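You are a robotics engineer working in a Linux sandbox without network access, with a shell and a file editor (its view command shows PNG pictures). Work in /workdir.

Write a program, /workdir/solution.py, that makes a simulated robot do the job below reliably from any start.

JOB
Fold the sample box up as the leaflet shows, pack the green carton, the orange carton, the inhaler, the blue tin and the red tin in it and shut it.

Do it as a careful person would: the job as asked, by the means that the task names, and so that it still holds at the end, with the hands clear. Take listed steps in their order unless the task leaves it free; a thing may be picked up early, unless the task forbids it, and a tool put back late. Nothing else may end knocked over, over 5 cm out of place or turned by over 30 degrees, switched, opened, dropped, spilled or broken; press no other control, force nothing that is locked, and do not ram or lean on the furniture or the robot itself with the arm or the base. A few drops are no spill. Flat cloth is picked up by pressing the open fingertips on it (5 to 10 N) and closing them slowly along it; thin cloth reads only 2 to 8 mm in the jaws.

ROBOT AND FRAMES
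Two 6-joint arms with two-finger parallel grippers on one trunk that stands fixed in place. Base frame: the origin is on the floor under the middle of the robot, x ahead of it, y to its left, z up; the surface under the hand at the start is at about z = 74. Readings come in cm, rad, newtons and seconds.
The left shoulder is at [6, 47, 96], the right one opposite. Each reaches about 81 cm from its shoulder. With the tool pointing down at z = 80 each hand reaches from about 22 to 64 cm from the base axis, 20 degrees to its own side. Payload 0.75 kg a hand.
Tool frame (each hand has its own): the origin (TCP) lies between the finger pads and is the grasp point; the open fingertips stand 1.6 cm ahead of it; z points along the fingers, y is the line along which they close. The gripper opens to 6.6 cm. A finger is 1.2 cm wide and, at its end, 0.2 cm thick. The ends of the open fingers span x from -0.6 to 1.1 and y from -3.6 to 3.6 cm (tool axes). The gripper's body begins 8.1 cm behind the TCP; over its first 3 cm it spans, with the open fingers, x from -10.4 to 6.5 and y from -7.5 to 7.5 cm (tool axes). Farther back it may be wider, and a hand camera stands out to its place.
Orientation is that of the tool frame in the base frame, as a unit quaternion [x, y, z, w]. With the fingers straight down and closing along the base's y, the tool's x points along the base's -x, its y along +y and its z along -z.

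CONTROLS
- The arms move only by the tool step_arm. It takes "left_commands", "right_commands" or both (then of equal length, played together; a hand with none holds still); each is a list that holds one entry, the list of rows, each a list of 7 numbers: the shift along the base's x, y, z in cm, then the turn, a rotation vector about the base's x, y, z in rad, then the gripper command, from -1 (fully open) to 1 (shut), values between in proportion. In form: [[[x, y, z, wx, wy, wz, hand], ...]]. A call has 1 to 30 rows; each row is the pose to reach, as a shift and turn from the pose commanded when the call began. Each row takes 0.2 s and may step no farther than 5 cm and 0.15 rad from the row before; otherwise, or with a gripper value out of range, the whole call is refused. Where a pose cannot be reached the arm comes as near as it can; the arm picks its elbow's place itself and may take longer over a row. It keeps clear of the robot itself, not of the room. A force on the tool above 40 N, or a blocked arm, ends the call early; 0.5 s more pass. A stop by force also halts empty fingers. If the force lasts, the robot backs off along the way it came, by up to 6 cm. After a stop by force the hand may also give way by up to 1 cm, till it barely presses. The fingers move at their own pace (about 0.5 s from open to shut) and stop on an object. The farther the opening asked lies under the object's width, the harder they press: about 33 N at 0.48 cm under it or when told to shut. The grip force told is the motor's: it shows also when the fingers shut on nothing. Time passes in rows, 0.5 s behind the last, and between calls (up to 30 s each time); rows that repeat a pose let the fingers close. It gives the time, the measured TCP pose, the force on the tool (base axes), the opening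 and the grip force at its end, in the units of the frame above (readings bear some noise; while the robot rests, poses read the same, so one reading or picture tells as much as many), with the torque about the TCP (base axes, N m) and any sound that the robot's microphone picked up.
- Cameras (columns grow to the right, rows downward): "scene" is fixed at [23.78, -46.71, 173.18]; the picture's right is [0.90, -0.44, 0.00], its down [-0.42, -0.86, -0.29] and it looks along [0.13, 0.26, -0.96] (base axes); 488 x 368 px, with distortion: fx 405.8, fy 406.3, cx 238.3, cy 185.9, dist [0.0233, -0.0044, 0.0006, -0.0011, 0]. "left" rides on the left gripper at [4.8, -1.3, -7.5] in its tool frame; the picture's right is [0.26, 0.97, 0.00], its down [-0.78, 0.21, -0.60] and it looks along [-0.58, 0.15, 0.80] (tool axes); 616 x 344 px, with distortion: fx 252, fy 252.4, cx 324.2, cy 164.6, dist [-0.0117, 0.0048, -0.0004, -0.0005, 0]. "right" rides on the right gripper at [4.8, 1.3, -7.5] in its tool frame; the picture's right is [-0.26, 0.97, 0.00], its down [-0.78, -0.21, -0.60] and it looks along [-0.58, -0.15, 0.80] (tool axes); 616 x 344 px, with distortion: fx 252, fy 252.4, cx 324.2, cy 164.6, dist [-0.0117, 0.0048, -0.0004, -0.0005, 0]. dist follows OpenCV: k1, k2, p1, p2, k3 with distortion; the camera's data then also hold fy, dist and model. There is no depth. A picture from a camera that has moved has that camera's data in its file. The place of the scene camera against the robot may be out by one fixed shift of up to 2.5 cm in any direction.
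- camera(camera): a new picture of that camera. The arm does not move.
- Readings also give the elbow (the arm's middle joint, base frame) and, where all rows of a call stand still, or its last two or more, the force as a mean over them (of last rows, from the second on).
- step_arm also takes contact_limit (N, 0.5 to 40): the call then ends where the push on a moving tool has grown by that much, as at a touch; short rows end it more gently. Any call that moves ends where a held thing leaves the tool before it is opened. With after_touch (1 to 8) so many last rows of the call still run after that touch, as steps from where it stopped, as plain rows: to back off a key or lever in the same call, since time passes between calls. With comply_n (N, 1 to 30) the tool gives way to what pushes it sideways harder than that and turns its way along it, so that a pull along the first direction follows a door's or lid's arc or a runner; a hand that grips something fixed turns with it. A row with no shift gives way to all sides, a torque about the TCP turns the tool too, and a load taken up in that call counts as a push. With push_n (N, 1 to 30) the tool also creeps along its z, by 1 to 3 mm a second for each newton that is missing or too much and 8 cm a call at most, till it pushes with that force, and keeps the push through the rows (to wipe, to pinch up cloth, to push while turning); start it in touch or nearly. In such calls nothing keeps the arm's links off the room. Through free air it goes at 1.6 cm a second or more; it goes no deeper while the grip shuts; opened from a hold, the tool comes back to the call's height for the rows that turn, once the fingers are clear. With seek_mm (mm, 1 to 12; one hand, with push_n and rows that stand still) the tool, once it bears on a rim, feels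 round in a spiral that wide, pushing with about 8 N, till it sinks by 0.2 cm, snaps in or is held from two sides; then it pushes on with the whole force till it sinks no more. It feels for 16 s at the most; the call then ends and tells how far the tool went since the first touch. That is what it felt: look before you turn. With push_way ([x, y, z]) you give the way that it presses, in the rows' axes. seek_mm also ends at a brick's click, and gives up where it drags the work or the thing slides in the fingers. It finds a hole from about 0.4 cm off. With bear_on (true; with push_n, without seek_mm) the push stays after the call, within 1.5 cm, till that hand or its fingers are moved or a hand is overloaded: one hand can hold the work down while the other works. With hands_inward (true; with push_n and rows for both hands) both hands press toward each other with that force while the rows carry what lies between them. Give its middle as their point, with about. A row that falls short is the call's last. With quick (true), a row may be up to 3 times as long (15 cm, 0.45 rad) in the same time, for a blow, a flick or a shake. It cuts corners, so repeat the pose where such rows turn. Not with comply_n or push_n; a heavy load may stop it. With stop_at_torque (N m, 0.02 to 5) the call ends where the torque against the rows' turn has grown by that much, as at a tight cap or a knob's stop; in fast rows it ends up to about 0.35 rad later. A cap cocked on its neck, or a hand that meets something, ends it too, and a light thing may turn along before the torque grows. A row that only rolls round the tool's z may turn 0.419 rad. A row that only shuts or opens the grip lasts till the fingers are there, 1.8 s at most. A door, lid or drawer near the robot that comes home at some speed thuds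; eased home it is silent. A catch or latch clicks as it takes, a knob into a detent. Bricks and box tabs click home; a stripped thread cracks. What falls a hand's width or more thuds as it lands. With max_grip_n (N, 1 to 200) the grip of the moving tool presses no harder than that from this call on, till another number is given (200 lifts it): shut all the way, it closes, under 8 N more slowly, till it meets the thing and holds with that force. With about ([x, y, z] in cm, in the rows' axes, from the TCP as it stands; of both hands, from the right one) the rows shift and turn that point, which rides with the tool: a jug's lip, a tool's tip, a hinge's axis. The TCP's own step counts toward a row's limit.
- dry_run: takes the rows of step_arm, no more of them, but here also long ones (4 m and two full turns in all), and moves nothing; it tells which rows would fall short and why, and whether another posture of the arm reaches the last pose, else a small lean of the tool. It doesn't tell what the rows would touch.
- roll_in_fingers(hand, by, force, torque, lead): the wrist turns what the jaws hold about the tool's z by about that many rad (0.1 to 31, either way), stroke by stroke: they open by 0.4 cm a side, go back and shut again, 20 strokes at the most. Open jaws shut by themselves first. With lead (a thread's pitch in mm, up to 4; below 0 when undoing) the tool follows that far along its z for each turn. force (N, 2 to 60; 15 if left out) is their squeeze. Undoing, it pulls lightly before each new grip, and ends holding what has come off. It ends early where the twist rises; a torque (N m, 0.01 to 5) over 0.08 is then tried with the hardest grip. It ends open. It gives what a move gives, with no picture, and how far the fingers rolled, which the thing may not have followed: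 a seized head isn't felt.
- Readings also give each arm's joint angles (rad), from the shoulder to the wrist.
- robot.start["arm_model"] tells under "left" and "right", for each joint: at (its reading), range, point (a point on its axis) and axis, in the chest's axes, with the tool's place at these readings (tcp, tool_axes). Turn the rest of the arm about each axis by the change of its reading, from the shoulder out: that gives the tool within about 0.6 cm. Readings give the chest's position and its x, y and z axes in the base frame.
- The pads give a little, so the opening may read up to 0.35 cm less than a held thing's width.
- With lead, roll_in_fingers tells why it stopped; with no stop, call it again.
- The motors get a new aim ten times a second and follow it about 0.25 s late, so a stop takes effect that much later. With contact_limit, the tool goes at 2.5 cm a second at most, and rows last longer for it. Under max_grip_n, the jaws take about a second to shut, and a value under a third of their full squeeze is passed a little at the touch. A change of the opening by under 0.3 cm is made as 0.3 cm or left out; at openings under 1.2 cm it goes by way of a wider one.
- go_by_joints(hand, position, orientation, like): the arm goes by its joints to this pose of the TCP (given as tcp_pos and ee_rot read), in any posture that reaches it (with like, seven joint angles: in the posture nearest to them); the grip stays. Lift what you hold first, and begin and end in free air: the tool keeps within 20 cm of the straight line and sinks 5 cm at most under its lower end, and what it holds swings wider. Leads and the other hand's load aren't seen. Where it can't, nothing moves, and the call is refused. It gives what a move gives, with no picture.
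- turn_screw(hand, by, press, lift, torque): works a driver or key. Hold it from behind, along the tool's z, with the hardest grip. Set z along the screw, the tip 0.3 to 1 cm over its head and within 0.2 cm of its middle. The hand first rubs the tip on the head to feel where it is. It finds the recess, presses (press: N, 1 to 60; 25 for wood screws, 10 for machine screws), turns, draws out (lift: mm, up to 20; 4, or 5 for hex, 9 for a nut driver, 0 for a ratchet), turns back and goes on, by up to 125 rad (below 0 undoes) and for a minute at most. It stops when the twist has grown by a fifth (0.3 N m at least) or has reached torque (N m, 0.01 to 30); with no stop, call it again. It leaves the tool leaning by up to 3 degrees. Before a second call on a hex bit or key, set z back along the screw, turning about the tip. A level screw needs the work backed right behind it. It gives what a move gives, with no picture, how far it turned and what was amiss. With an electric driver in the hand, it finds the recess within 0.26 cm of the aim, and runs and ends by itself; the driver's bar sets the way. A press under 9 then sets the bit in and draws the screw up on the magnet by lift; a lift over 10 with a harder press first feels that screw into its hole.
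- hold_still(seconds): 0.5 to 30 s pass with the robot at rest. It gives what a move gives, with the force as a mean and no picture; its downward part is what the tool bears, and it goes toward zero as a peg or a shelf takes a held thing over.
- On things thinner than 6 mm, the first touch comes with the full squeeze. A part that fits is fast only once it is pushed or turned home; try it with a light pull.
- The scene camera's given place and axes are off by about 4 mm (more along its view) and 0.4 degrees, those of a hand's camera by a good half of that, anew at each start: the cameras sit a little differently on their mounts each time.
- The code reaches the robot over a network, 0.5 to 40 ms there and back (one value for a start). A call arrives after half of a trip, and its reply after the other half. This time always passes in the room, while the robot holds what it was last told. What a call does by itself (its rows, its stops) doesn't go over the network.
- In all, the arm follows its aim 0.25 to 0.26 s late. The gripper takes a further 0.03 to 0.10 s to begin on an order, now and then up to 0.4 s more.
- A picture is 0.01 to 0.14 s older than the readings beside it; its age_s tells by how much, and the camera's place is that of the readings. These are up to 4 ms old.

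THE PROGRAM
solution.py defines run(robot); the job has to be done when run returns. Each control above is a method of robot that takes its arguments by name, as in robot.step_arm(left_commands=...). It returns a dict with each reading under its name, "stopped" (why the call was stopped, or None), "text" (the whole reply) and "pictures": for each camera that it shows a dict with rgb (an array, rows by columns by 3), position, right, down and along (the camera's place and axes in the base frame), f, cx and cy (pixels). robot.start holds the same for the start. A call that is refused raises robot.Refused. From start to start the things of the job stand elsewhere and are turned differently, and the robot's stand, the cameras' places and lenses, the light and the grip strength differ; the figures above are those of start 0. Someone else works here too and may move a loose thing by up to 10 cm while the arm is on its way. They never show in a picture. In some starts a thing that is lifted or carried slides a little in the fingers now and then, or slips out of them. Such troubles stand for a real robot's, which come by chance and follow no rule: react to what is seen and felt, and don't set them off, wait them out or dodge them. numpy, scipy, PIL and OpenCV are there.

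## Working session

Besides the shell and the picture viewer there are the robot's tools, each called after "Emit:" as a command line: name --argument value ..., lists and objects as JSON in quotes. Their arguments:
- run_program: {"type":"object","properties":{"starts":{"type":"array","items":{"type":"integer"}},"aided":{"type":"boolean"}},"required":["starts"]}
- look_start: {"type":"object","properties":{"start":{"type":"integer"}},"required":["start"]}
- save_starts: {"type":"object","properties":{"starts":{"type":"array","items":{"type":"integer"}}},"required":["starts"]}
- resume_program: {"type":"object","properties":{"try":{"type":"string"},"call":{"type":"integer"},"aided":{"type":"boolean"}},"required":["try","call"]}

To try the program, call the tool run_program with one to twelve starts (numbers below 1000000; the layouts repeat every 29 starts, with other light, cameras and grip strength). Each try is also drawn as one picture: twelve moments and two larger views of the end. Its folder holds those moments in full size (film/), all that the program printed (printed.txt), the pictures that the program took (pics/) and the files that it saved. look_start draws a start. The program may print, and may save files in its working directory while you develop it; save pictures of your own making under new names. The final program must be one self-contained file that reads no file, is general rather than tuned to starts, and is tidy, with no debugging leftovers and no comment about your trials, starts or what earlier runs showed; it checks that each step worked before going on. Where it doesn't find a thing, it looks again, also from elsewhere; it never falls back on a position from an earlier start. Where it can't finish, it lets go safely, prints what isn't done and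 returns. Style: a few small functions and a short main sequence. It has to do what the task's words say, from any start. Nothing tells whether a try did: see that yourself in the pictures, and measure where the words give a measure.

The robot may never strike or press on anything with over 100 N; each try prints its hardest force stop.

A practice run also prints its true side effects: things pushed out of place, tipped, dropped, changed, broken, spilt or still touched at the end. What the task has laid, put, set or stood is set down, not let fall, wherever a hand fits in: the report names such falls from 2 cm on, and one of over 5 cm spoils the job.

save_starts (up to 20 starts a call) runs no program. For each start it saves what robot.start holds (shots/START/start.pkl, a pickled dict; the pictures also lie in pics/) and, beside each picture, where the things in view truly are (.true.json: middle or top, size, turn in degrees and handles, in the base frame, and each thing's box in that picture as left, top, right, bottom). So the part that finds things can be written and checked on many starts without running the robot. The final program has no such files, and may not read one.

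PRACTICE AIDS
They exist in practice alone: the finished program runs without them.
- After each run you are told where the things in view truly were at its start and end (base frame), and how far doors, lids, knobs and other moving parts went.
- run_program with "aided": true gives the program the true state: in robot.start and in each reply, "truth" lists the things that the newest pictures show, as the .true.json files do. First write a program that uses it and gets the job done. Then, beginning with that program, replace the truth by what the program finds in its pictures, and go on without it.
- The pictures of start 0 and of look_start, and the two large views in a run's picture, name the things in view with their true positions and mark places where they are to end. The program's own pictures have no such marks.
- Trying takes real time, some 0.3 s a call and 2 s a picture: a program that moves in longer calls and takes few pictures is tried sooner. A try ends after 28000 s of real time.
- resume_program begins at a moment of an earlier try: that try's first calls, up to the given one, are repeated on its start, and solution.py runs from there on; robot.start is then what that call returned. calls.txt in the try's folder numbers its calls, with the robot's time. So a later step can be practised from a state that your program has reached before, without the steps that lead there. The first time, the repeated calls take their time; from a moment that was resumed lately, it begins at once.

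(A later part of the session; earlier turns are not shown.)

```bash
cd /workdir; cat src/p4.py src/p5.py
```

```text
# ---------------------------------------------------------------- moving

OPEN, TIP = 6.6, np.array([0.2, 0, 1.6])
DOWN = np.diag([-1., 1, -1])
HULL = np.array([*product([0.2], (-3.5, 3.5), [1.6]), *product((-2.5, 2.5), (-7.5, 7.5), (-8.1, -10.5)),
                 *product((6.5, -10.4), (-2.5, 2.5), (-8.1, -12)), *product((-4.5, 4.5), (-4.5, 4.5), [-22])])
SAG = np.array([0.145, 0.145, 0.145, 0.6, 0.45, 0.6]) * DEG     # a joint's give, for each N m of the arm's weight
SOFT = np.array([0.19, 0.19, 0.19, 0.6, 0.5, 0.6]) * DEG        # and for each N m of a push
STICK = np.array([0.13, 0.22, 0.25, 0.2, 0.24, 0.19]) * DEG     # what friction holds back without load
RUB = np.array([0.05, 0.09, 0.055, 0.1, 0.1, 0.1]) * DEG        # and for each N m


def loads(sign, q, push, finger):
    """The joints' torques from the arm's weight, and from a push of the fingertip that lies `finger` along y."""
    F = [shift(6, -47 * sign, 96)] + chain(sign, q)
    p = np.array([T[:3, 3] for T in F])
    axes = np.array([T[:3, :3] @ axis for T, axis in zip(F, (Z * sign, Y, Y, Z * sign, Y, Z * sign))])

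    def torques(last, point, force):
        return (axes * np.cross(point - p[:6], force)).sum(1) * (np.arange(6) <= last) / 100
    weight = torques(1, p[1:3].mean(0), -7.8 * Z) + torques(2, p[2:4].mean(0), -7.8 * Z)
    return weight + torques(5, at(F[6], -11 * Z), -8.3 * Z), torques(5, at(F[6], TIP + finger * Y), -push)


def bridged(last, rows):
    """The rows, with more put in wherever a step would be too long for the robot."""
    for aim, *more in rows:
        far = max(norm(aim[:3, 3] - last[:3, 3]) / 4.8, norm(rotvec(aim[:3, :3] @ last[:3, :3].T)) / 0.14)
        yield from [(between(last, aim, f), *more) for f in fractions(far)]
        last = aim


class Arm:
    """Moves the true tool along poses, leading each joint by what its give and its friction hold back."""

    def __init__(self, robot, belief, side):
        self.robot, self.belief, self.side, self.sign = robot, belief, side, SIGN[side]
        self.reading, self.width = robot.start, robot.start[side + '_gripper_width']
        self.drag, self.crept, self.clicks, self.other = np.zeros(6), False, 0, None
        self.restart()

    def restart(self):
        """Take it that the arm is meant to be where it is."""
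        self.wanted, self.push, self.leaning = self.joints(), np.zeros(3), np.zeros(3)
        self.aim = fk(self.sign, self.wanted - SAG * loads(self.sign, self.wanted, self.push, 0)[0])

    def joints(self):
        return np.delete(self.reading[self.side + '_joint angles'], 2)

    def offsets(self):
        return self.belief.x[Belief.JOINTS[self.side]]

    def pose(self):
        return fk(self.sign, self.joints() + self.offsets())

    @property
    def goal(self):
        return fk(self.sign, self.wanted + self.offsets())

    def opening(self):
        return self.reading[self.side + '_gripper_width']

    def rows(self, stops, speed, push, finger, free):
        """For each row: the pose to command, the opening, the joint angles meant, and the state of their friction."""
        rows, A, w0, drag, pushed = [], self.goal, self.width, self.drag, self.push
        q0 = self.joints() if free else self.wanted
        for stop in stops:
            B, w1 = stop if isinstance(stop, tuple) else (A, stop) if np.isscalar(stop) else (stop, w0)
            d, r = B[:3, 3] - A[:3, 3], rotvec(B[:3, :3] @ A[:3, :3].T)
            for f in fractions(max(norm(d) / (0.2 * speed), norm(r) / min(0.13, 0.02 * speed), norm(push - pushed) / 10,
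                                   abs(w1 - w0) / (0.2 * speed))):
                q = ik(self.sign, between(A, B, f)) - self.offsets()
                weight, load = loads(self.sign, q, pushed + (push - pushed) * f, finger)
                lead = -SOFT * load if push.any() else q - q0
                drag, q0 = np.clip(drag + lead / (0.1 * DEG), -1, 1), q
                aim = fk(self.sign, q - SAG * weight - SOFT * load + drag * (STICK + RUB * np.abs(weight)))
                rows.append((aim, w0 + (w1 - w0) * f, q, drag))
            A, w0, pushed = B, w1, push
        return rows

    def move(self, *stops, speed=12, push=(0, 0, 0), finger=0, free=False, rest=0, holding=False, **options):
        """Go through the stops: poses, openings, or (pose, opening). Fails if the robot stops short."""
        push = np.array(push, float)
        if free:
            self.aim, self.leaning = shift(*-self.leaning) @ self.aim, np.zeros(3)
        rows = self.rows(stops, speed, push, finger, free)
        rows += rows[-1:] * max(rest, int(rows[-1][1] != (rows[-2][1] if rows[1:] else self.width)))
        rows = [(T, w, q, drag) for (T, _, q, drag), w in zip(rows, [self.width] + [row[1] for row in rows])]
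        while rows:
            rows = list(bridged(self.aim, rows))
            part, rows = rows[:30], rows[30:]
            commands = [[*(T[:3, 3] - self.aim[:3, 3]), *rotvec(T[:3, :3] @ self.aim[:3, :3].T),
                         float(np.clip(1 - 2 * w / OPEN, -1, 1))] for T, w, _, _ in part]
            self.reading = self.robot.step_arm(**{self.side + '_commands': [commands]}, **options)
            (self.aim, self.width, self.wanted, self.drag), self.push = part[-1], push
            self.clicks += self.reading.get('heard', '').count('click')
            stopped = self.reading['stopped']
            if stopped or 'out of reach' in self.reading['text']:
                self.restart()
                if f'({self.other.side} hand)' in (stopped or ''):
                    self.other.reading = self.reading
                    self.other.restart()
                slipped = re.search(r'row (\d+).*left the tool', stopped or '')
                need(slipped and not holding)
                rows = part[max(0, min(int(slipped[1]), len(part)) - 2):] + rows
        self.crept |= 'push_n' in options
        if free:
            read, meant = fk(self.sign, self.joints()), fk(self.sign, self.wanted)
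            miss = np.clip(read[:3, 3] - meant[:3, 3], -1.5, 1.5) * (0.35, 0.35, 0.9 if self.crept else 0.35)
            self.aim = pose(self.aim[:3, :3] @ rot(0.35 * rotvec(meant[:3, :3].T @ read[:3, :3])), self.aim[:3, 3] + miss)
            self.crept = False

    def press(self, *stops, force=13, rub=0, **options):
        """Move while bearing down on the table; rub is the push that it takes to slide."""
        push = rub - (force + 2) * Z
        if abs(push[2] - self.push[2]) > 7:
            self.move(self.goal, push=push, finger=options.get('finger', 0))
        self.move(*stops, push=push, push_n=force, push_way=[0, 0, -1], **options)

    def land(self, T, finger=0):
        """Let the fingertips sink gently onto what lies under them at T."""
        self.move(shift(0, 0, 0.7) @ T, free=True)
        self.press(self.goal, force=4, finger=finger, rest=4)
        self.sunk(0.7)

    def sunk(self, depth):
        """Take note that pressing has led the tool so much deeper."""
        self.aim, self.wanted = shift(0, 0, -depth) @ self.aim, ik(self.sign, shift(0, 0, -depth) @ self.goal) - self.offsets()

    def follow(self, *stops, tries=2, speed=6, **options):
        """Move against a load, leaning into it by as much as the tool trails."""
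        for _ in range(tries):
            self.move(*stops, speed=speed, **options)
            miss, stops = fk(self.sign, self.joints())[:3, 3] - fk(self.sign, self.wanted)[:3, 3], (self.goal,)
            if norm(miss) < 0.15:
                break
            miss *= min(0.7, 0.4 / norm(miss))
            self.aim, self.leaning = shift(*miss) @ self.aim, self.leaning + miss

    def insist(self, *stops, **options):
        """Follow, and take it up again where a stop cuts it short."""
        for _ in range(3):
            with suppress(Failed):
                return self.follow(*stops, **options)

    def settle(self, tolerance=0.2):
        """In free air: correct till the tool is where it is meant to be."""
        for _ in range(4):
            if norm(self.pose()[:3, 3] - self.goal[:3, 3]) < tolerance:
                break
            self.move(self.goal, free=True)

    def route(self, T, over, start=None):
        """Up till the hand is `over` the table, across while rolling the way the wrist can, and down to T."""
        def raised(P):
            return shift(0, 0, max(0, TABLE + over - at(P, HULL)[:, 2].min())) @ P
        A, B = raised(self.goal if start is None else start), raised(T)
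        qa, qb = ik(self.sign, A), ik(self.sign, B)
        return [raised(pose(fk(self.sign, qa + (qb - qa) * f)[:3, :3], between(A, B, f)[:3, 3])) for f in np.linspace(0, 1, 5)] + [T]

    def travel(self, T, width=OPEN, over=9.5, **options):
        way = self.route(T, over)
        self.move(way[0], *[(P, width) for P in way[1:]], free=True, speed=20, **options)

    def let_go(self, away=0):
        """Open a little and lift the hand from wherever it has got to, going `away` from the robot's body."""
        self.width = self.opening()
        self.move((shift(away, 0, 0) @ self.pose(), min(OPEN, self.width + 1.5)), free=True, max_grip_n=200)
        self.move(shift(0, 0, 1.5) @ self.pose())
        self.move(shift(0, 0, 8) @ self.goal, free=True)


class Room:
    """What stands about: the robot's platform, the table's near edge, the leaflet and the board with the samples on it."""

    def __init__(self):
        self.edge, self.leaflet, self.board, self.load = 0, lying(46, -22, 0), lying(99, 99, 0), 1.9

    def before_leaflet(self, P):
        x, y, z = np.moveaxis(at(inv(self.leaflet), P), -1, 0)
        return np.max([np.maximum(z - 0.8, 0) * 0.5 - x * 0.866, np.abs(y) - 23, z - 28], 0)

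    def gap(self, P):
        """About how far points are from the leaflet and the board."""
        x, y, z = np.moveaxis(at(inv(self.board), P), -1, 0)
        off = np.maximum(np.abs(x) - 8, np.abs(y) - 14)
        return np.min([self.before_leaflet(P), np.maximum(off, z), np.maximum(off + 1.3, z - self.load)], 0)

    def floor(self, p):
        return TABLE + (0.9 if (np.abs(at(inv(self.board), p))[:2] < (8, 14)).all() else 0.15)

    def for_hand(self, sign, T):
        """The room, in cm, that an arm has to spare along a run of tool poses (the last axis of the batch)."""
        P, q, tip = at(T, HULL), ik(sign, T), T[..., :3, 3]
        jump = np.abs(np.diff(q, axis=-2, prepend=q[..., :1, :])).max(-1)
        return np.min([self.gap(P).min(-1), np.maximum(P[..., 0] - np.where(HULL[:, 2] > 0, 20.3, 19), P[..., 2] - 85).min(-1),
                       np.maximum(P[..., 0] - self.edge - 1, 9 * (P[..., 2] - TABLE - 0.6)).min(-1),
                       59.1 - norm(wrist(sign, T), axis=-1), np.hypot(tip[..., 0] - 6, tip[..., 1] + 47 * sign) - 27,
                       15 * (np.minimum(q - LIMITS[0], LIMITS[1] - q)[..., [0, 1, 3, 4, 5]].min(-1) - 0.06),
                       15 * (q[..., 4] - 0.12), 15 * (np.pi - jump)], 0).min(-1)

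    def for_box(self, B, points):
        """The room that the box has to spare at B."""
        P = at(B, points)
        platform = P[..., 0] - np.where(P[..., 2] > TABLE + 2, 17, 11)
        return np.minimum(np.minimum(self.gap(P), platform).min(-1), B[..., 0, 3] - self.edge - 3)


# ---------------------------------------------------------------- looking, and making room for a step

SIDES = (1, -1)


def tool(z, y, tip, offset=0):
    """The tool pose whose fingers point along z and close along y; tip lies `offset` along y from between their ends."""
    z = unit(z)
    y = unit(y - z * (z @ y))
    R = np.array([np.cross(y, z), y, z]).T
    return pose(R, tip - R @ (TIP + Y * offset))


def jaws(side, tilt, width, x, z=CARD, lean=0):
    """The hand with one fingertip at (x, 0, z) and the other `width` from it, `tilt` degrees above the x axis."""
    c, s = polar(tilt)
    return tool((s, -np.tan(lean * DEG), -c), -side * np.array([c, 0, s]), np.array([x, 0, z]), side * width / 2)


def crease(name, along=0):
    """The frame on the table at a flat panel's crease, x pointing outward."""
    _, point, axis, _ = PANELS[name]
    out = np.cross(Z, axis)
    return pose(np.array([out, np.cross(Z, out), Z]).T, np.array([*point, 0.]) + np.abs(axis) * along)


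class Stance:
    """The ways in which an arm can do a step, each given by its extreme tool poses in the box frame."""

    def __init__(self, side, poses, *choices, slack=0):
        self.side, self.choices, self.slack = side, list(product(*choices)), slack
        self.poses = np.array([poses(*choice) for choice in self.choices])

    def keep(self, wanted):
        self.choices, self.poses = [choice for choice, ok in zip(self.choices, wanted) if ok], self.poses[wanted]

    def room(self, room, B):
        return room.for_hand(SIGN[self.side], B[..., None, None, :, :] @ self.poses) + self.slack

    def spare(self, room, places):
        return batched(lambda B: self.room(room, B).max(-1), places)


class Job:
    """The arms, and what is known of the box and the room."""

    def __init__(self, robot):
        self.robot, self.belief, self.room = robot, Belief(), Room()
        self.right, self.left = Arm(robot, self.belief, 'right'), Arm(robot, self.belief, 'left')
        self.right.other, self.left.other = self.left, self.right
        self.angle, self.box, self.locked, self.views, self.seen = self.belief.angle, self.belief.box, False, [], {}
        self.rng, self.failures = np.random.default_rng(1), 0

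    def varied(self, scores):
        """The scores of plans, shaken the more the more moves have just failed, so that the same is not tried again."""
        return scores + self.rng.normal(0, 0.25 * min(self.failures, 4), np.shape(scores))

    def view(self, name):
        return View(name, self.robot.camera(camera=name)['pictures'][name], self.belief)

    def park(self, arm):
        """Out of the other arm's way, with the camera on the box."""
        x, y = self.box()[:2, 3]
        if arm is self.left:
            arm.travel(pose(rot(X * -15 * DEG) @ rot(Z * -80 * DEG) @ DOWN, (30, y + 37, 98)), over=14)
        else:
            arm.travel(pose(rot(Z * 85 * DEG) @ DOWN, (33, y - 30, 101)), over=22)

    def clear(self):
        """Let go and park both arms, whichever of them can go first."""
        self.release()
        for arm in (self.left, self.right, self.left):
            with suppress(Failed):
                self.park(arm)

    def overlook(self, arm, point, height=15, backs=(9, 5, 0)):
        """Hold the hand upright where its camera sees this point of the box."""
        R, point = rot(Z * heading(arm.goal @ pose(DOWN)) * DEG) @ DOWN, at(self.box(), point)
        home = np.array([6 - point[0], -47 * arm.sign - point[1], 0])
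        places = np.array([pose(R, (*point[:2], TABLE + height) + R[:, 0] * back + unit(home) * nearer)
                           for nearer in (0, 4, 8, -4, 12) for back in backs])
        arm.travel(places[np.minimum(self.room.for_hand(arm.sign, places[:, None]), 1).argmax()])

    def look(self, guesses={}):
        """Find the box again, if need be from elsewhere; guesses are the likely angles of the creases just worked on."""
        for least in (0.55, 0.5, 0.3):
            self.views = [self.view(name) for name in ('scene', 'left', 'right')]
            if self.belief.update(self.views, guesses, LOCKED if self.locked else (), least):
                return
            self.clear()
        raise Failed('the box cannot be made out')

    def points(self):
        F = self.belief.frames()[EDGES.panel[::5]]
        return at(F, EDGES.point[::5, None])[:, 0]

    def choose(self, stance):
        """The way of doing a step that has room and needs the least roll of the wrist."""
        arm = getattr(self, stance.side)
        roll = np.abs(ik(arm.sign, self.box() @ stance.poses[:, 0])[:, 5] - arm.joints()[5])
        score = np.minimum(stance.room(self.room, self.box()), 1.5) - 0.05 * roll - 0.02 * np.arange(len(roll))
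        return stance.choices[self.varied(score).argmax()]

    def make_room(self, *stances, later=()):
        """Carry the box to where these steps have room, and the later ones too if that can be."""
        for _ in range(2):
            now = min(stance.room(self.room, self.box()).max() for stance in stances)
            plan = now < 0.3 and plan_carry(self, stances, later, now)
            if not plan:
                return
            carry(self, *plan)
            self.look()

    def attempts(self, count, what, done, act, guesses=dict):
        """Act till a step is done. After a failed move the hands let go, and the box is looked at anew."""
        for _ in range(count):
            if done():
                return
            try:
                act()
                self.failures = 0
            except Failed:
                self.failures += 1
                self.release()
                self.look(guesses())
        need(done(), what)

    def release(self):
        for arm in (self.left, self.right):
            for away in (0, 2, 3):
                with suppress(Failed):
                    if at(arm.pose(), HULL)[:, 2].min() < TABLE + 9:
                        arm.let_go(away)
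                    break


def pinches(job):
    """Poses in the box frame for pinching a side wall that stands."""
    return [crease(name, along) @ jaws(side, 0, 0, 2.6 * np.cos(job.angle(name) * DEG), 2.6)
            for name in ('far side', 'near side') if job.angle(name) > 65 for along in (0, -2.5) for side in SIDES]


def plan_carry(job, stances, later, now):
    """The grip and the way to the best place for the box; None if no place is better than the present one."""
    room, start, points = job.room, job.box(), job.points()
    G = np.array(pinches(job) or [jaws(side, 0, OPEN, -OPEN / 2) for side in SIDES])
    B = lying(*lattice(np.arange(24, 47), np.arange(-33, -3, 1.5), np.arange(-35, 36, 5) if pinches(job) else heading(start)))
    free = batched(lambda some: room.for_box(some, points), B)
    B, free = B[free > 0.3], free[free > 0.3]
    spare = np.min([stance.spare(room, B) for stance in stances] + [free + 1], 0)
    keep = spare > max(now + 0.3, min(spare.max() - 1.5, 0.6))
    if not keep.any():
        return None
    B, free, spare = B[keep], free[keep], spare[keep]
    score = 3 * np.minimum(spare, 2.2) + 0.3 * np.minimum(free, 3) - 0.02 * np.abs(heading(B) - heading(start))
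    score -= 0.03 * norm(B[:, :2, 3] - start[:2, 3], axis=1)
    for stance in later:
        ahead = stance.spare(room, B)
        score += 0.5 * np.clip(ahead, -2, 2.2) + (ahead > 0.8)
    B = B[np.argsort(-job.varied(score))]
    for goal in [*B[:100], *B[100::len(B) // 100 + 1]]:
        for via in (between(start, goal, 0.5), lying(goal[0, 3], start[1, 3], heading(goal)),
                    lying(start[0, 3], goal[1, 3], heading(start))):
            way = np.array([between(P, Q, f) for P, Q in ((start, via), (via, goal)) for f in fractions(5)])
            hand = room.for_hand(1, np.r_[[start], way][None] @ G[:, None])
            if room.for_box(way, points).min() > min(0.2, room.for_box(start, points) - 0.2) and hand.max() > -1:
                return G[job.varied(np.where(hand > -1, np.minimum(hand, 2), -99)).argmax()], via, goal


def carry(job, grip, via, goal):
    """Slide the box over the table: by a side wall or, while none stands, with the fingertips pressed on its floor."""
    arm, start = job.right, job.box()
    job.belief.place(max(start, goal, key=lambda B: B[1, 3]), 1)
    job.park(job.left)
    job.belief.place(start, 1)
    arm.travel(shift(0, 0, 3.5) @ start @ grip, 3 if pinches(job) else OPEN)
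    if pinches(job):
        arm.move(start @ grip, 0, max_grip_n=200)
        arm.move(via @ grip, goal @ grip, speed=8, holding=True)
        arm.move(3, shift(0, 0, 4) @ goal @ grip, free=True)
    else:
        arm.land(start @ grip)
        arm.press(via @ grip, goal @ grip, force=5, speed=6, rub=4 * unit(goal[:3, 3] - start[:3, 3]))
        arm.move(shift(0, 0, 3) @ arm.goal, free=True)
    job.belief.place(goal, 1)
    job.overlook(arm, (0, 0, 0))


# ---------------------------------------------------------------- the survey at the start

def viewpoints(job, arm, count):
    """Move the arm through varied poses from which its camera sees the blank."""
    rng = job.rng
    for _ in range(20000):
        R = rot((*rng.uniform(-0.6, 0.6, 2) * (1 if arm is job.right else 1.5), 0)) @ rot(Z * rng.uniform(-1.7, 1.7)) @ DOWN
        sight = R @ (-0.42, -0.15 * arm.sign, 0.9)
        target = at(job.box(), (*rng.uniform(-6, 6, 2), 0)) + Y * (6 if arm is job.left else -2)
        T = pose(R, target - sight * rng.uniform(22, 30) - R @ MOUNT[arm.side][:3, 3])
        turned = norm(rotvec(R @ arm.goal[:3, :3].T))
        if sight[2] < -0.7 and 0.6 < turned < 1.5 and at(T, HULL)[:, 2].min() > TABLE + 8:
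            way = np.array(arm.route(T, 8))
            if job.room.for_hand(arm.sign, way[-1:]) > 3 and job.room.for_hand(arm.sign, way[2:]) > 0:
                arm.travel(T, over=8)
                count -= 1
                yield job.view(arm.side)
        if not count:
            return


def calibrate(job):
    """Find the blank and calibrate the arms and cameras on its edges. Gives the views; none if it was hidden or moved."""
    belief, rng = job.belief, job.rng
    belief.forget()
    job.left.travel(pose(DOWN, (30, 26, 100) + rng.uniform(-2, 2, 3)), over=20)
    job.right.travel(pose(rot(Z * 70 * DEG) @ DOWN, (32, -48, 102) + rng.uniform(-2, 2, 3)), over=20)
    views = [job.view('scene')]
    B, area = find_blank(views, belief, lying(35, -18, 0), 22, range(-45, 46, 5))
    if area < 300:
        return []
    belief.place(B, 4)
    job.room.leaflet = shift(-2, 0, 0) @ find_leaflet(views)[0]
    belief.fit(views, (10, 7, 4, 3), find_blank(views, belief, B, 5, range(-6, 7, 2))[0])
    for arm, count in ((job.right, 8), (job.left, 6)):
        for view in viewpoints(job, arm, count):
            belief.fit([view], (14, 10, 7, 4, 3, 3), find_blank([view], belief, job.box(), 6, range(-8, 9, 2))[0])
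            views.append(view)
        job.park(arm)
        views += [job.view('scene'), job.view(arm.side)]
    first, last = (find_blank([view], belief, job.box(), 12, range(-24, 25, 2))[0] for view in (views[0], views[-2]))
    return views if norm(first[:3, 3] - last[:3, 3]) + 0.2 * abs(heading(first) - heading(last)) < 1.2 else []


def survey(job):
    """Find the blank, the table's edge, the leaflet and the board."""
    room, views = job.room, calibrate(job) or calibrate(job) or calibrate(job)
    need(views, 'the blank is not to be seen')
    room.edge, room.leaflet = find_edge(views), find_leaflet(views)[0]
    room.board = find_board(views)[0]
    job.belief.update(views[-2:], {}, (), 0.5)
```

```bash
cd /workdir; cat src/p1.py src/p2.py; cat dev/s1.py dev/s2.py
```

```text
"""Folds the sample box from its flat blank, packs the five samples and shuts it.

Lengths are in cm. The box frame has u across the box, v toward its front wall and z up from the table.
"""
import re
from contextlib import suppress
from itertools import product

import cv2
import numpy as np
from numpy.linalg import inv, norm
from scipy.spatial.transform import Rotation

X, Y, Z = np.eye(3)
DEG = np.pi / 180
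TABLE = 74.0


class Failed(Exception):
    pass


def need(ok, what='a move was stopped'):
    if not ok:
        raise Failed(what)


# ---------------------------------------------------------------- geometry

def rot(v):
    return cv2.Rodrigues(np.asarray(v, float))[0]


def rotvec(R):
    return Rotation.from_matrix(R).as_rotvec()


def pose(R=np.eye(3), p=(0, 0, 0)):
    T = np.eye(4)
    T[:3, :3], T[:3, 3] = R, p
    return T


def twist(d):
    return pose(rot(d[:3]), d[3:])


def shift(*p):
    return pose(p=p)


def turn(axis, angle, point):
    """The motion that turns about a line."""
    R, point = rot(np.asarray(axis) * angle), np.asarray(point, float)
    return pose(R, point - R @ point)


def lying(x, y, yaw, z=TABLE):
    """Level frames, one or many."""
    x, y, yaw = np.broadcast_arrays(x, y, yaw * DEG)
    c, s, o = np.cos(yaw), np.sin(yaw), np.zeros(x.shape)
    return np.stack([c, -s, o, x, s, c, o, y, o, o, o + 1, o + z, o, o, o, o + 1], -1).reshape(*x.shape, 4, 4)


def heading(T):
    return np.arctan2(T[..., 1, 0], T[..., 0, 0]) / DEG


def at(T, p):
    return np.asarray(p, float) @ np.swapaxes(T[..., :3, :3], -1, -2) + (T[..., None, :3, 3] if T.ndim > 2 else T[:3, 3])


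def unit(v):
    return np.asarray(v, float) / norm(v)


def polar(degrees, r=1):
    return r * np.array([np.cos(degrees * DEG), np.sin(degrees * DEG)])


def between(A, B, f):
    return pose(rot(rotvec(B[:3, :3] @ A[:3, :3].T) * f) @ A[:3, :3], A[:3, 3] + (B[:3, 3] - A[:3, 3]) * f)


def fractions(count):
    count = max(1, int(np.ceil(count)))
    return np.arange(1, count + 1) / count


def lattice(*axes):
    return [a.ravel() for a in np.meshgrid(*axes, indexing='ij')]


def batched(function, items):
    return np.concatenate([function(items[k:k + 300]) for k in range(0, len(items), 300)])


# ---------------------------------------------------------------- arm kinematics (sign: right 1, left -1)

SIGN = {'right': 1, 'left': -1}
LIMITS = np.array([[-3.05, -1.81, 0.035, -3.05, -1.83, -3.05], [3.05, 1.22, 3.1, 3.05, 2.19, 3.05]])
LINKS = ((0, 0, 0), (6, 0, 30), (0, 0, 30), (0, 0, 0), (0, 0, 0), (0, 0, 19.97))
MOUNT = {'right': twist([-0.448, -0.582, 1.759, 4.8, 1.3, -7.5]), 'left': twist([-0.544, -0.418, 1.264, 4.8, -1.3, -7.5])}


def chain(sign, q):
    """The frames behind each joint; the last is the tool's."""
    T, frames = shift(6, -47 * sign, 96), []
    for axis, angle, link in zip((Z * sign, Y, Y, Z * sign, Y, Z * sign), q, LINKS):
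        R = rot(axis * angle)
        T = T @ pose(R, R @ link)
        frames.append(T)
    return frames


def fk(sign, q):
    return chain(sign, q)[-1]


def wrist(sign, T):
    """The wrist's place, from the shoulder."""
    return T[..., :3, 3] - LINKS[5][2] * T[..., :3, 2] - (6, -47 * sign, 96)


def ik(sign, T):
    """Joint angles for one pose or many, elbow up. Beyond its reach the arm is taken as stretched."""
    x, y, z = np.moveaxis(wrist(sign, T), -1, 0)
    upper, bend = np.hypot(6, 30), np.arctan2(6, 30)
    elbow = np.arccos(np.clip((x * x + y * y + z * z - upper ** 2 - 900) / (60 * upper), -1, 1))
    lift = np.arctan2(np.hypot(x, y), z) - np.arctan2(30 * np.sin(elbow), upper + 30 * np.cos(elbow))
    waist = np.arctan2(y, x)
    c, s, C, S = np.cos(waist), np.sin(waist), np.cos(lift + elbow), np.sin(lift + elbow)
    M = np.stack([c * C, s * C, -S, -s, c, 0 * c, c * S, s * S, C], -1).reshape(*c.shape, 3, 3) @ T[..., :3, :3]
    roll, spin = np.arctan2(M[..., 1, 2], M[..., 0, 2]), np.arctan2(M[..., 2, 1], -M[..., 2, 0])
    return np.stack([waist * sign, lift - bend, elbow + bend, roll * sign, np.arccos(np.clip(M[..., 2, 2], -1, 1)), spin * sign], -1)


# ---------------------------------------------------------------- the box: u across, v toward the front wall, z up

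CARD = 0.3


def _panels():
    """name: (parent, point on the crease, crease axis, outline of the flat blank)"""
    def both(*pts):
        return list(pts) + [(-u, v) for u, v in pts[::-1]]
    P = {'base': (None, (0, 0), X, both((9.15, -7.16), (9.15, 7.16))),
         'front': ('base', (0, 7.16), X, both((9.3, 7.16), (9.3, 12.06))),
         'top': ('front', (0, 12.06), X, both((8.86, 12.06), (8.86, 12.74))),
         'inner': ('top', (0, 12.74), X, both((8.86, 12.74), (8.57, 17.43))),
         'back': ('base', (0, -7.16), -X, both((9.15, -12.04), (9.15, -7.16))),
         'lid': ('back', (0, -12.04), -X, both((8.68, -25.36), (8.68, -12.04))),
         'flap': ('lid', (0, -25.36), -X, both((7.0, -29.35), (8.17, -25.36)))}
    for s, n in ((1, 'far '), (-1, 'near ')):
        def one(*pts):
            return [(s * u, v) for u, v in pts][::s]
        P[n + 'side'] = ('base', (s * 9.15, 0), -s * Y, one((9.15, -6.83), (14.02, -6.83), (14.02, 6.83), (9.15, 6.83)))
        P[n + 'front ear'] = (n + 'side', (0, 6.83), X,
                              one((9.45, 6.83), (13.83, 6.83), (13.83, 10.8), (12.83, 12.79), (9.45, 12.79)))
        P[n + 'back ear'] = (n + 'side', (0, -6.83), -X,
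                             one((9.45, -12.49), (12.83, -12.49), (13.83, -10.5), (13.83, -6.83), (9.45, -6.83)))
        P[n + 'wing'] = ('lid', (s * 8.68, 0), -s * Y, one((8.68, -24.65), (12.74, -23.07), (12.74, -17.2), (11.69, -15.15),
                                                          (10.42, -13.51), (9.6, -13.0), (8.68, -12.75)))
        P[n + 'tab'] = ('inner', (0, 17.43), X, one((3.35, 17.41), (6.75, 17.41), (6.65, 17.73), (3.45, 17.73)))
    return P


PANELS = _panels()
NAMES = list(PANELS)
OUTLINE, STEP, LINE = range(3)


def panel_frames(angles):
    """For each panel, the motion from the flat blank (its mid-plane at z = 0) into the box frame."""
    F = []
    for (parent, point, axis, _), angle in zip(PANELS.values(), angles):
        F.append(F[NAMES.index(parent)] @ turn(axis, angle, (*point, 0)) if parent else shift(0, 0, CARD / 2))
    return np.array(F)


class Edges:
    """Points along the card's edges, creases and slots, and the faces that hide them."""

    def __init__(self):
        self.faces, self.slabs, rows = [], [], []
        self.moved_by = np.zeros((len(NAMES), len(NAMES)))
        for k, (name, (parent, point, axis, outline)) in enumerate(PANELS.items()):
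            if parent:
                self.moved_by[k] = self.moved_by[NAMES.index(parent)]
                self.moved_by[k, k] = 1
            A = np.c_[np.array(outline), np.zeros(len(outline))]
            D = np.roll(A, -1, 0) - A
            N = np.cross(D / norm(D, axis=1)[:, None], Z)
            self.faces.append((np.r_[N, [Z, -Z]], np.r_[(N * A).sum(1), CARD / 2, CARD / 2]))
            self.slabs.append(np.r_[A + Z * CARD / 2, A - Z * CARD / 2])
            for a, d, n in zip(A, D, N):
                crease = parent not in (None, 'front', 'top', 'inner') and abs(n @ axis) + abs((a - (*point, 0)) @ n) < 0.01
                count = max(1, int(norm(d) / 0.6))
                rows += [[k, *(a + d * (i + 0.5) / count + Z * up * CARD / 2), *unit(d), *n, up, crease and up > 0]
                         for i in range(count) for up in (1, -1)]
        rows += [[0, s * u, 6.45, 0.05, *X, *Y, 1, 2] for s in (1, -1) for u in np.linspace(3.8, 6.3, 5)]
        rows = np.array(rows)
        self.panel, self.point, self.along, self.out = rows[:, 0].astype(int), rows[:, 1:4], rows[:, 4:7], rows[:, 7:10]
        self.up, self.crease, self.slot = rows[:, 10], rows[:, 11] == 1, rows[:, 11] == 2

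    def cast(self, F, eye, rays):
        depth = np.full(len(rays), np.inf)
        for T, (N, offset) in zip(F, self.faces):
            N = N @ T[:3, :3].T
            slope = rays @ N.T + 1e-12
            t = (offset - N @ (eye - T[:3, 3])) / slope
            enter, leave = np.where(slope < 0, t, 0).max(1), np.where(slope > 0, t, np.inf).min(1)
            depth = np.where(enter < leave, np.minimum(depth, enter), depth)
        return depth

    def visible(self, pic, C, angles):
        """The edges that a camera at C (box frame) sees: pixels, normals, kinds, widths and Jacobians."""
        F = panel_frames(angles)
        R = F[self.panel, :3, :3]
        P, along, out = (np.einsum('nij,nj->ni', R, v) for v in (self.point, self.along, self.out))
        P += F[self.panel, :3, 3]
        eye, face = C[:3, 3], R[:, :, 2] * self.up[:, None]
        view = P - eye
        a, b, dist = (face * view).sum(1), (out * view).sum(1), norm(view, axis=1)
        line = (self.crease & (np.abs(angles[self.panel]) < 0.15) | self.slot) & (a < 0)
        q = view @ C[:3, :3]
        px = pixels(pic, q)
        i = np.flatnonzero((line | (a * b < 0) & ~self.slot) & (q[:, 2] > 2) & inside(pic, px, 4))
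        i = i[self.cast(F, eye, view[i] / dist[i, None]) > dist[i] - np.where(self.slot[i], 0.35, 0.05)]
        side = np.cross(along[i], view[i])
        slant = norm(side, axis=1)
        side *= (np.sign(((out + face)[i] * side).sum(1)) / slant)[:, None]
        tangent, across, outward = (pixels(pic, q[i] + 0.05 * v @ C[:3, :3]) - px[i] for v in (along[i], out[i], side))
        n = tangent[:, ::-1] * (-1, 1)
        n *= (np.sign((n * outward).sum(1)) / norm(n, axis=1))[:, None]
        behind = np.array([self.cast(F, eye, view[i] / dist[i, None] + side * off)
                           for off in (1 / pic['f'], 3 / pic['f'] + 0.4 / dist[i, None])])
        step = (behind > dist[i] + 0.8).all(0) & np.isfinite(behind[0])
        kind = np.select([line[i], np.isinf(behind).all(0), step], [LINE, OUTLINE, STEP], -1)
        width = np.where(kind == LINE, np.maximum(1, np.abs((across * n).sum(1)) * 2.9), 1)
        keep = (kind >= 0) & (slant > 0.25 * dist[i])
        i, n = i[keep], n[keep]
        g = pic['f'] / q[i, 2:] * np.c_[n, -(n * q[i, :2]).sum(1) / q[i, 2]]
        axes = np.array([T[:3, :3] @ p[2] for T, p in zip(F, PANELS.values())])
        points = np.array([at(T, (*p[1], 0)) for T, p in zip(F, PANELS.values())])
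        by_angle = np.einsum('nkj,nj->nk', np.cross(axes, P[i, None] - points), g @ C[:3, :3].T) * self.moved_by[self.panel[i]]
        return px[i], n, kind[keep], width[keep], np.c_[np.cross(g, q[i]), -g], by_angle, self.panel[i]


EDGES = Edges()


"""s1.py RUN : sample finder on the looks of the packing step, against the truth"""
from lib import *
import glob
tiles=[]
for d in sorted(glob.glob('/workdir/runs/%s*'%sys.argv[1])):
    run=d.split('/')[-1]; recs=[r for r in records(run) if r['after']['step']==5 and r['kind']=='look']
    if not recs: continue
    r=recs[-1]; st=r['after']; b=belief_of(st); V=[v for v in views_of(r,b) if v.name!='right'][-2:]; room=Room(); room.__dict__.update(st['room']); T=st['truth']
    s=run[4:]
    for sm in SAMPLES:
        S=lying(*T[sm.name]['centre'][:2],T[sm.name]['yaw']); s+=' | '+sm.name[:3]
        for v in V:
            P,q=sm.find(v,S,15,room,1.25); E=inv(S)@P; bad=norm(E[:2,3])>1.6 or (not sm.round and abs(heading(E))>12)
            s+=' %.2f%s'%(q,'!' if bad else ' ')
    print(s)
    v=V[-1]; im=v.map(v.pic['rgb'],b.box()[:3,3]+Z*2,11); L=v.map(SAMPLES[0].layers(v,b.box()),b.box()[:3,3]+Z*2,11)
    tiles.append(cv2.resize(np.hstack([im[...,::-1],np.repeat(L[...,2:]*255,3,2)]).clip(0,255).astype(np.uint8),None,fx=2.5,fy=2.5)); cv2.putText(tiles[-1],run[4:],(4,16),0,0.55,(255,0,255),2)
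cv2.imwrite('/tmp/v.png',grid(tiles,3))
"""collect views of the packing step with the truth"""
from lib import *
import glob
out=[]
for d in sorted(glob.glob('/workdir/runs/08[26]_*')):
    run=d.split('/')[-1]
    for r in records(run):
        st=r['after']
        if st['step']!=5 or not r['pics']: continue
        pics=[p for p in r['pics'] if p[0]!='right'][-2:]
        out.append(dict(run=run,t=st['t'],pics=pics,belief=st['belief'],room=st['room'],truth={s.name:st['truth'].get(s.name) for s in SAMPLES},box=st['truth']['sample box']))
pickle.dump(out,open('/tmp/pk.pkl','wb')); print(len(out))
rows={}
for r in out:
    b=belief_of(r)
    for v in views_of(r,b):
        for sm in SAMPLES:
            t=r['truth'][sm.name]
            if not t or t['tilt']>5: continue
            S=lying(*t['centre'][:2],t['yaw'],t['centre'][2]-0.9); inb=norm(S[:2,3]-b.box()[:2,3])<8
            if not inside(v.pic,pixels(v.pic,at(inv(v.camera())@S,sm.points)),3).all(): continue
            m=S[:3,3]+Z*1.8; br,gr,li=(v.map(L,m,3).ravel() for L in (v.brown,v.green,v.light))
            h=sm.hue/norm(sm.hue); al=(br+0.15)*h[0]+gr*h[1]; ac=np.abs((br+0.15)*h[1]-gr*h[0])
            k=np.argsort(-(al-0.7*ac))[10:50]
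            if np.median(al[k])>0.3*norm(sm.hue): rows.setdefault((sm.name,v.name,inb),[]).append((np.median(br[k])+0.15,np.median(gr[k]),np.median(li[k])))
for k in sorted(rows):
    a=np.array(rows[k]); print(k,len(a),'brown',np.percentile(a[:,0],(5,50,95)),'green',np.percentile(a[:,1],(5,50,95)),'light',np.percentile(a[:,2],(5,50,95)))
```

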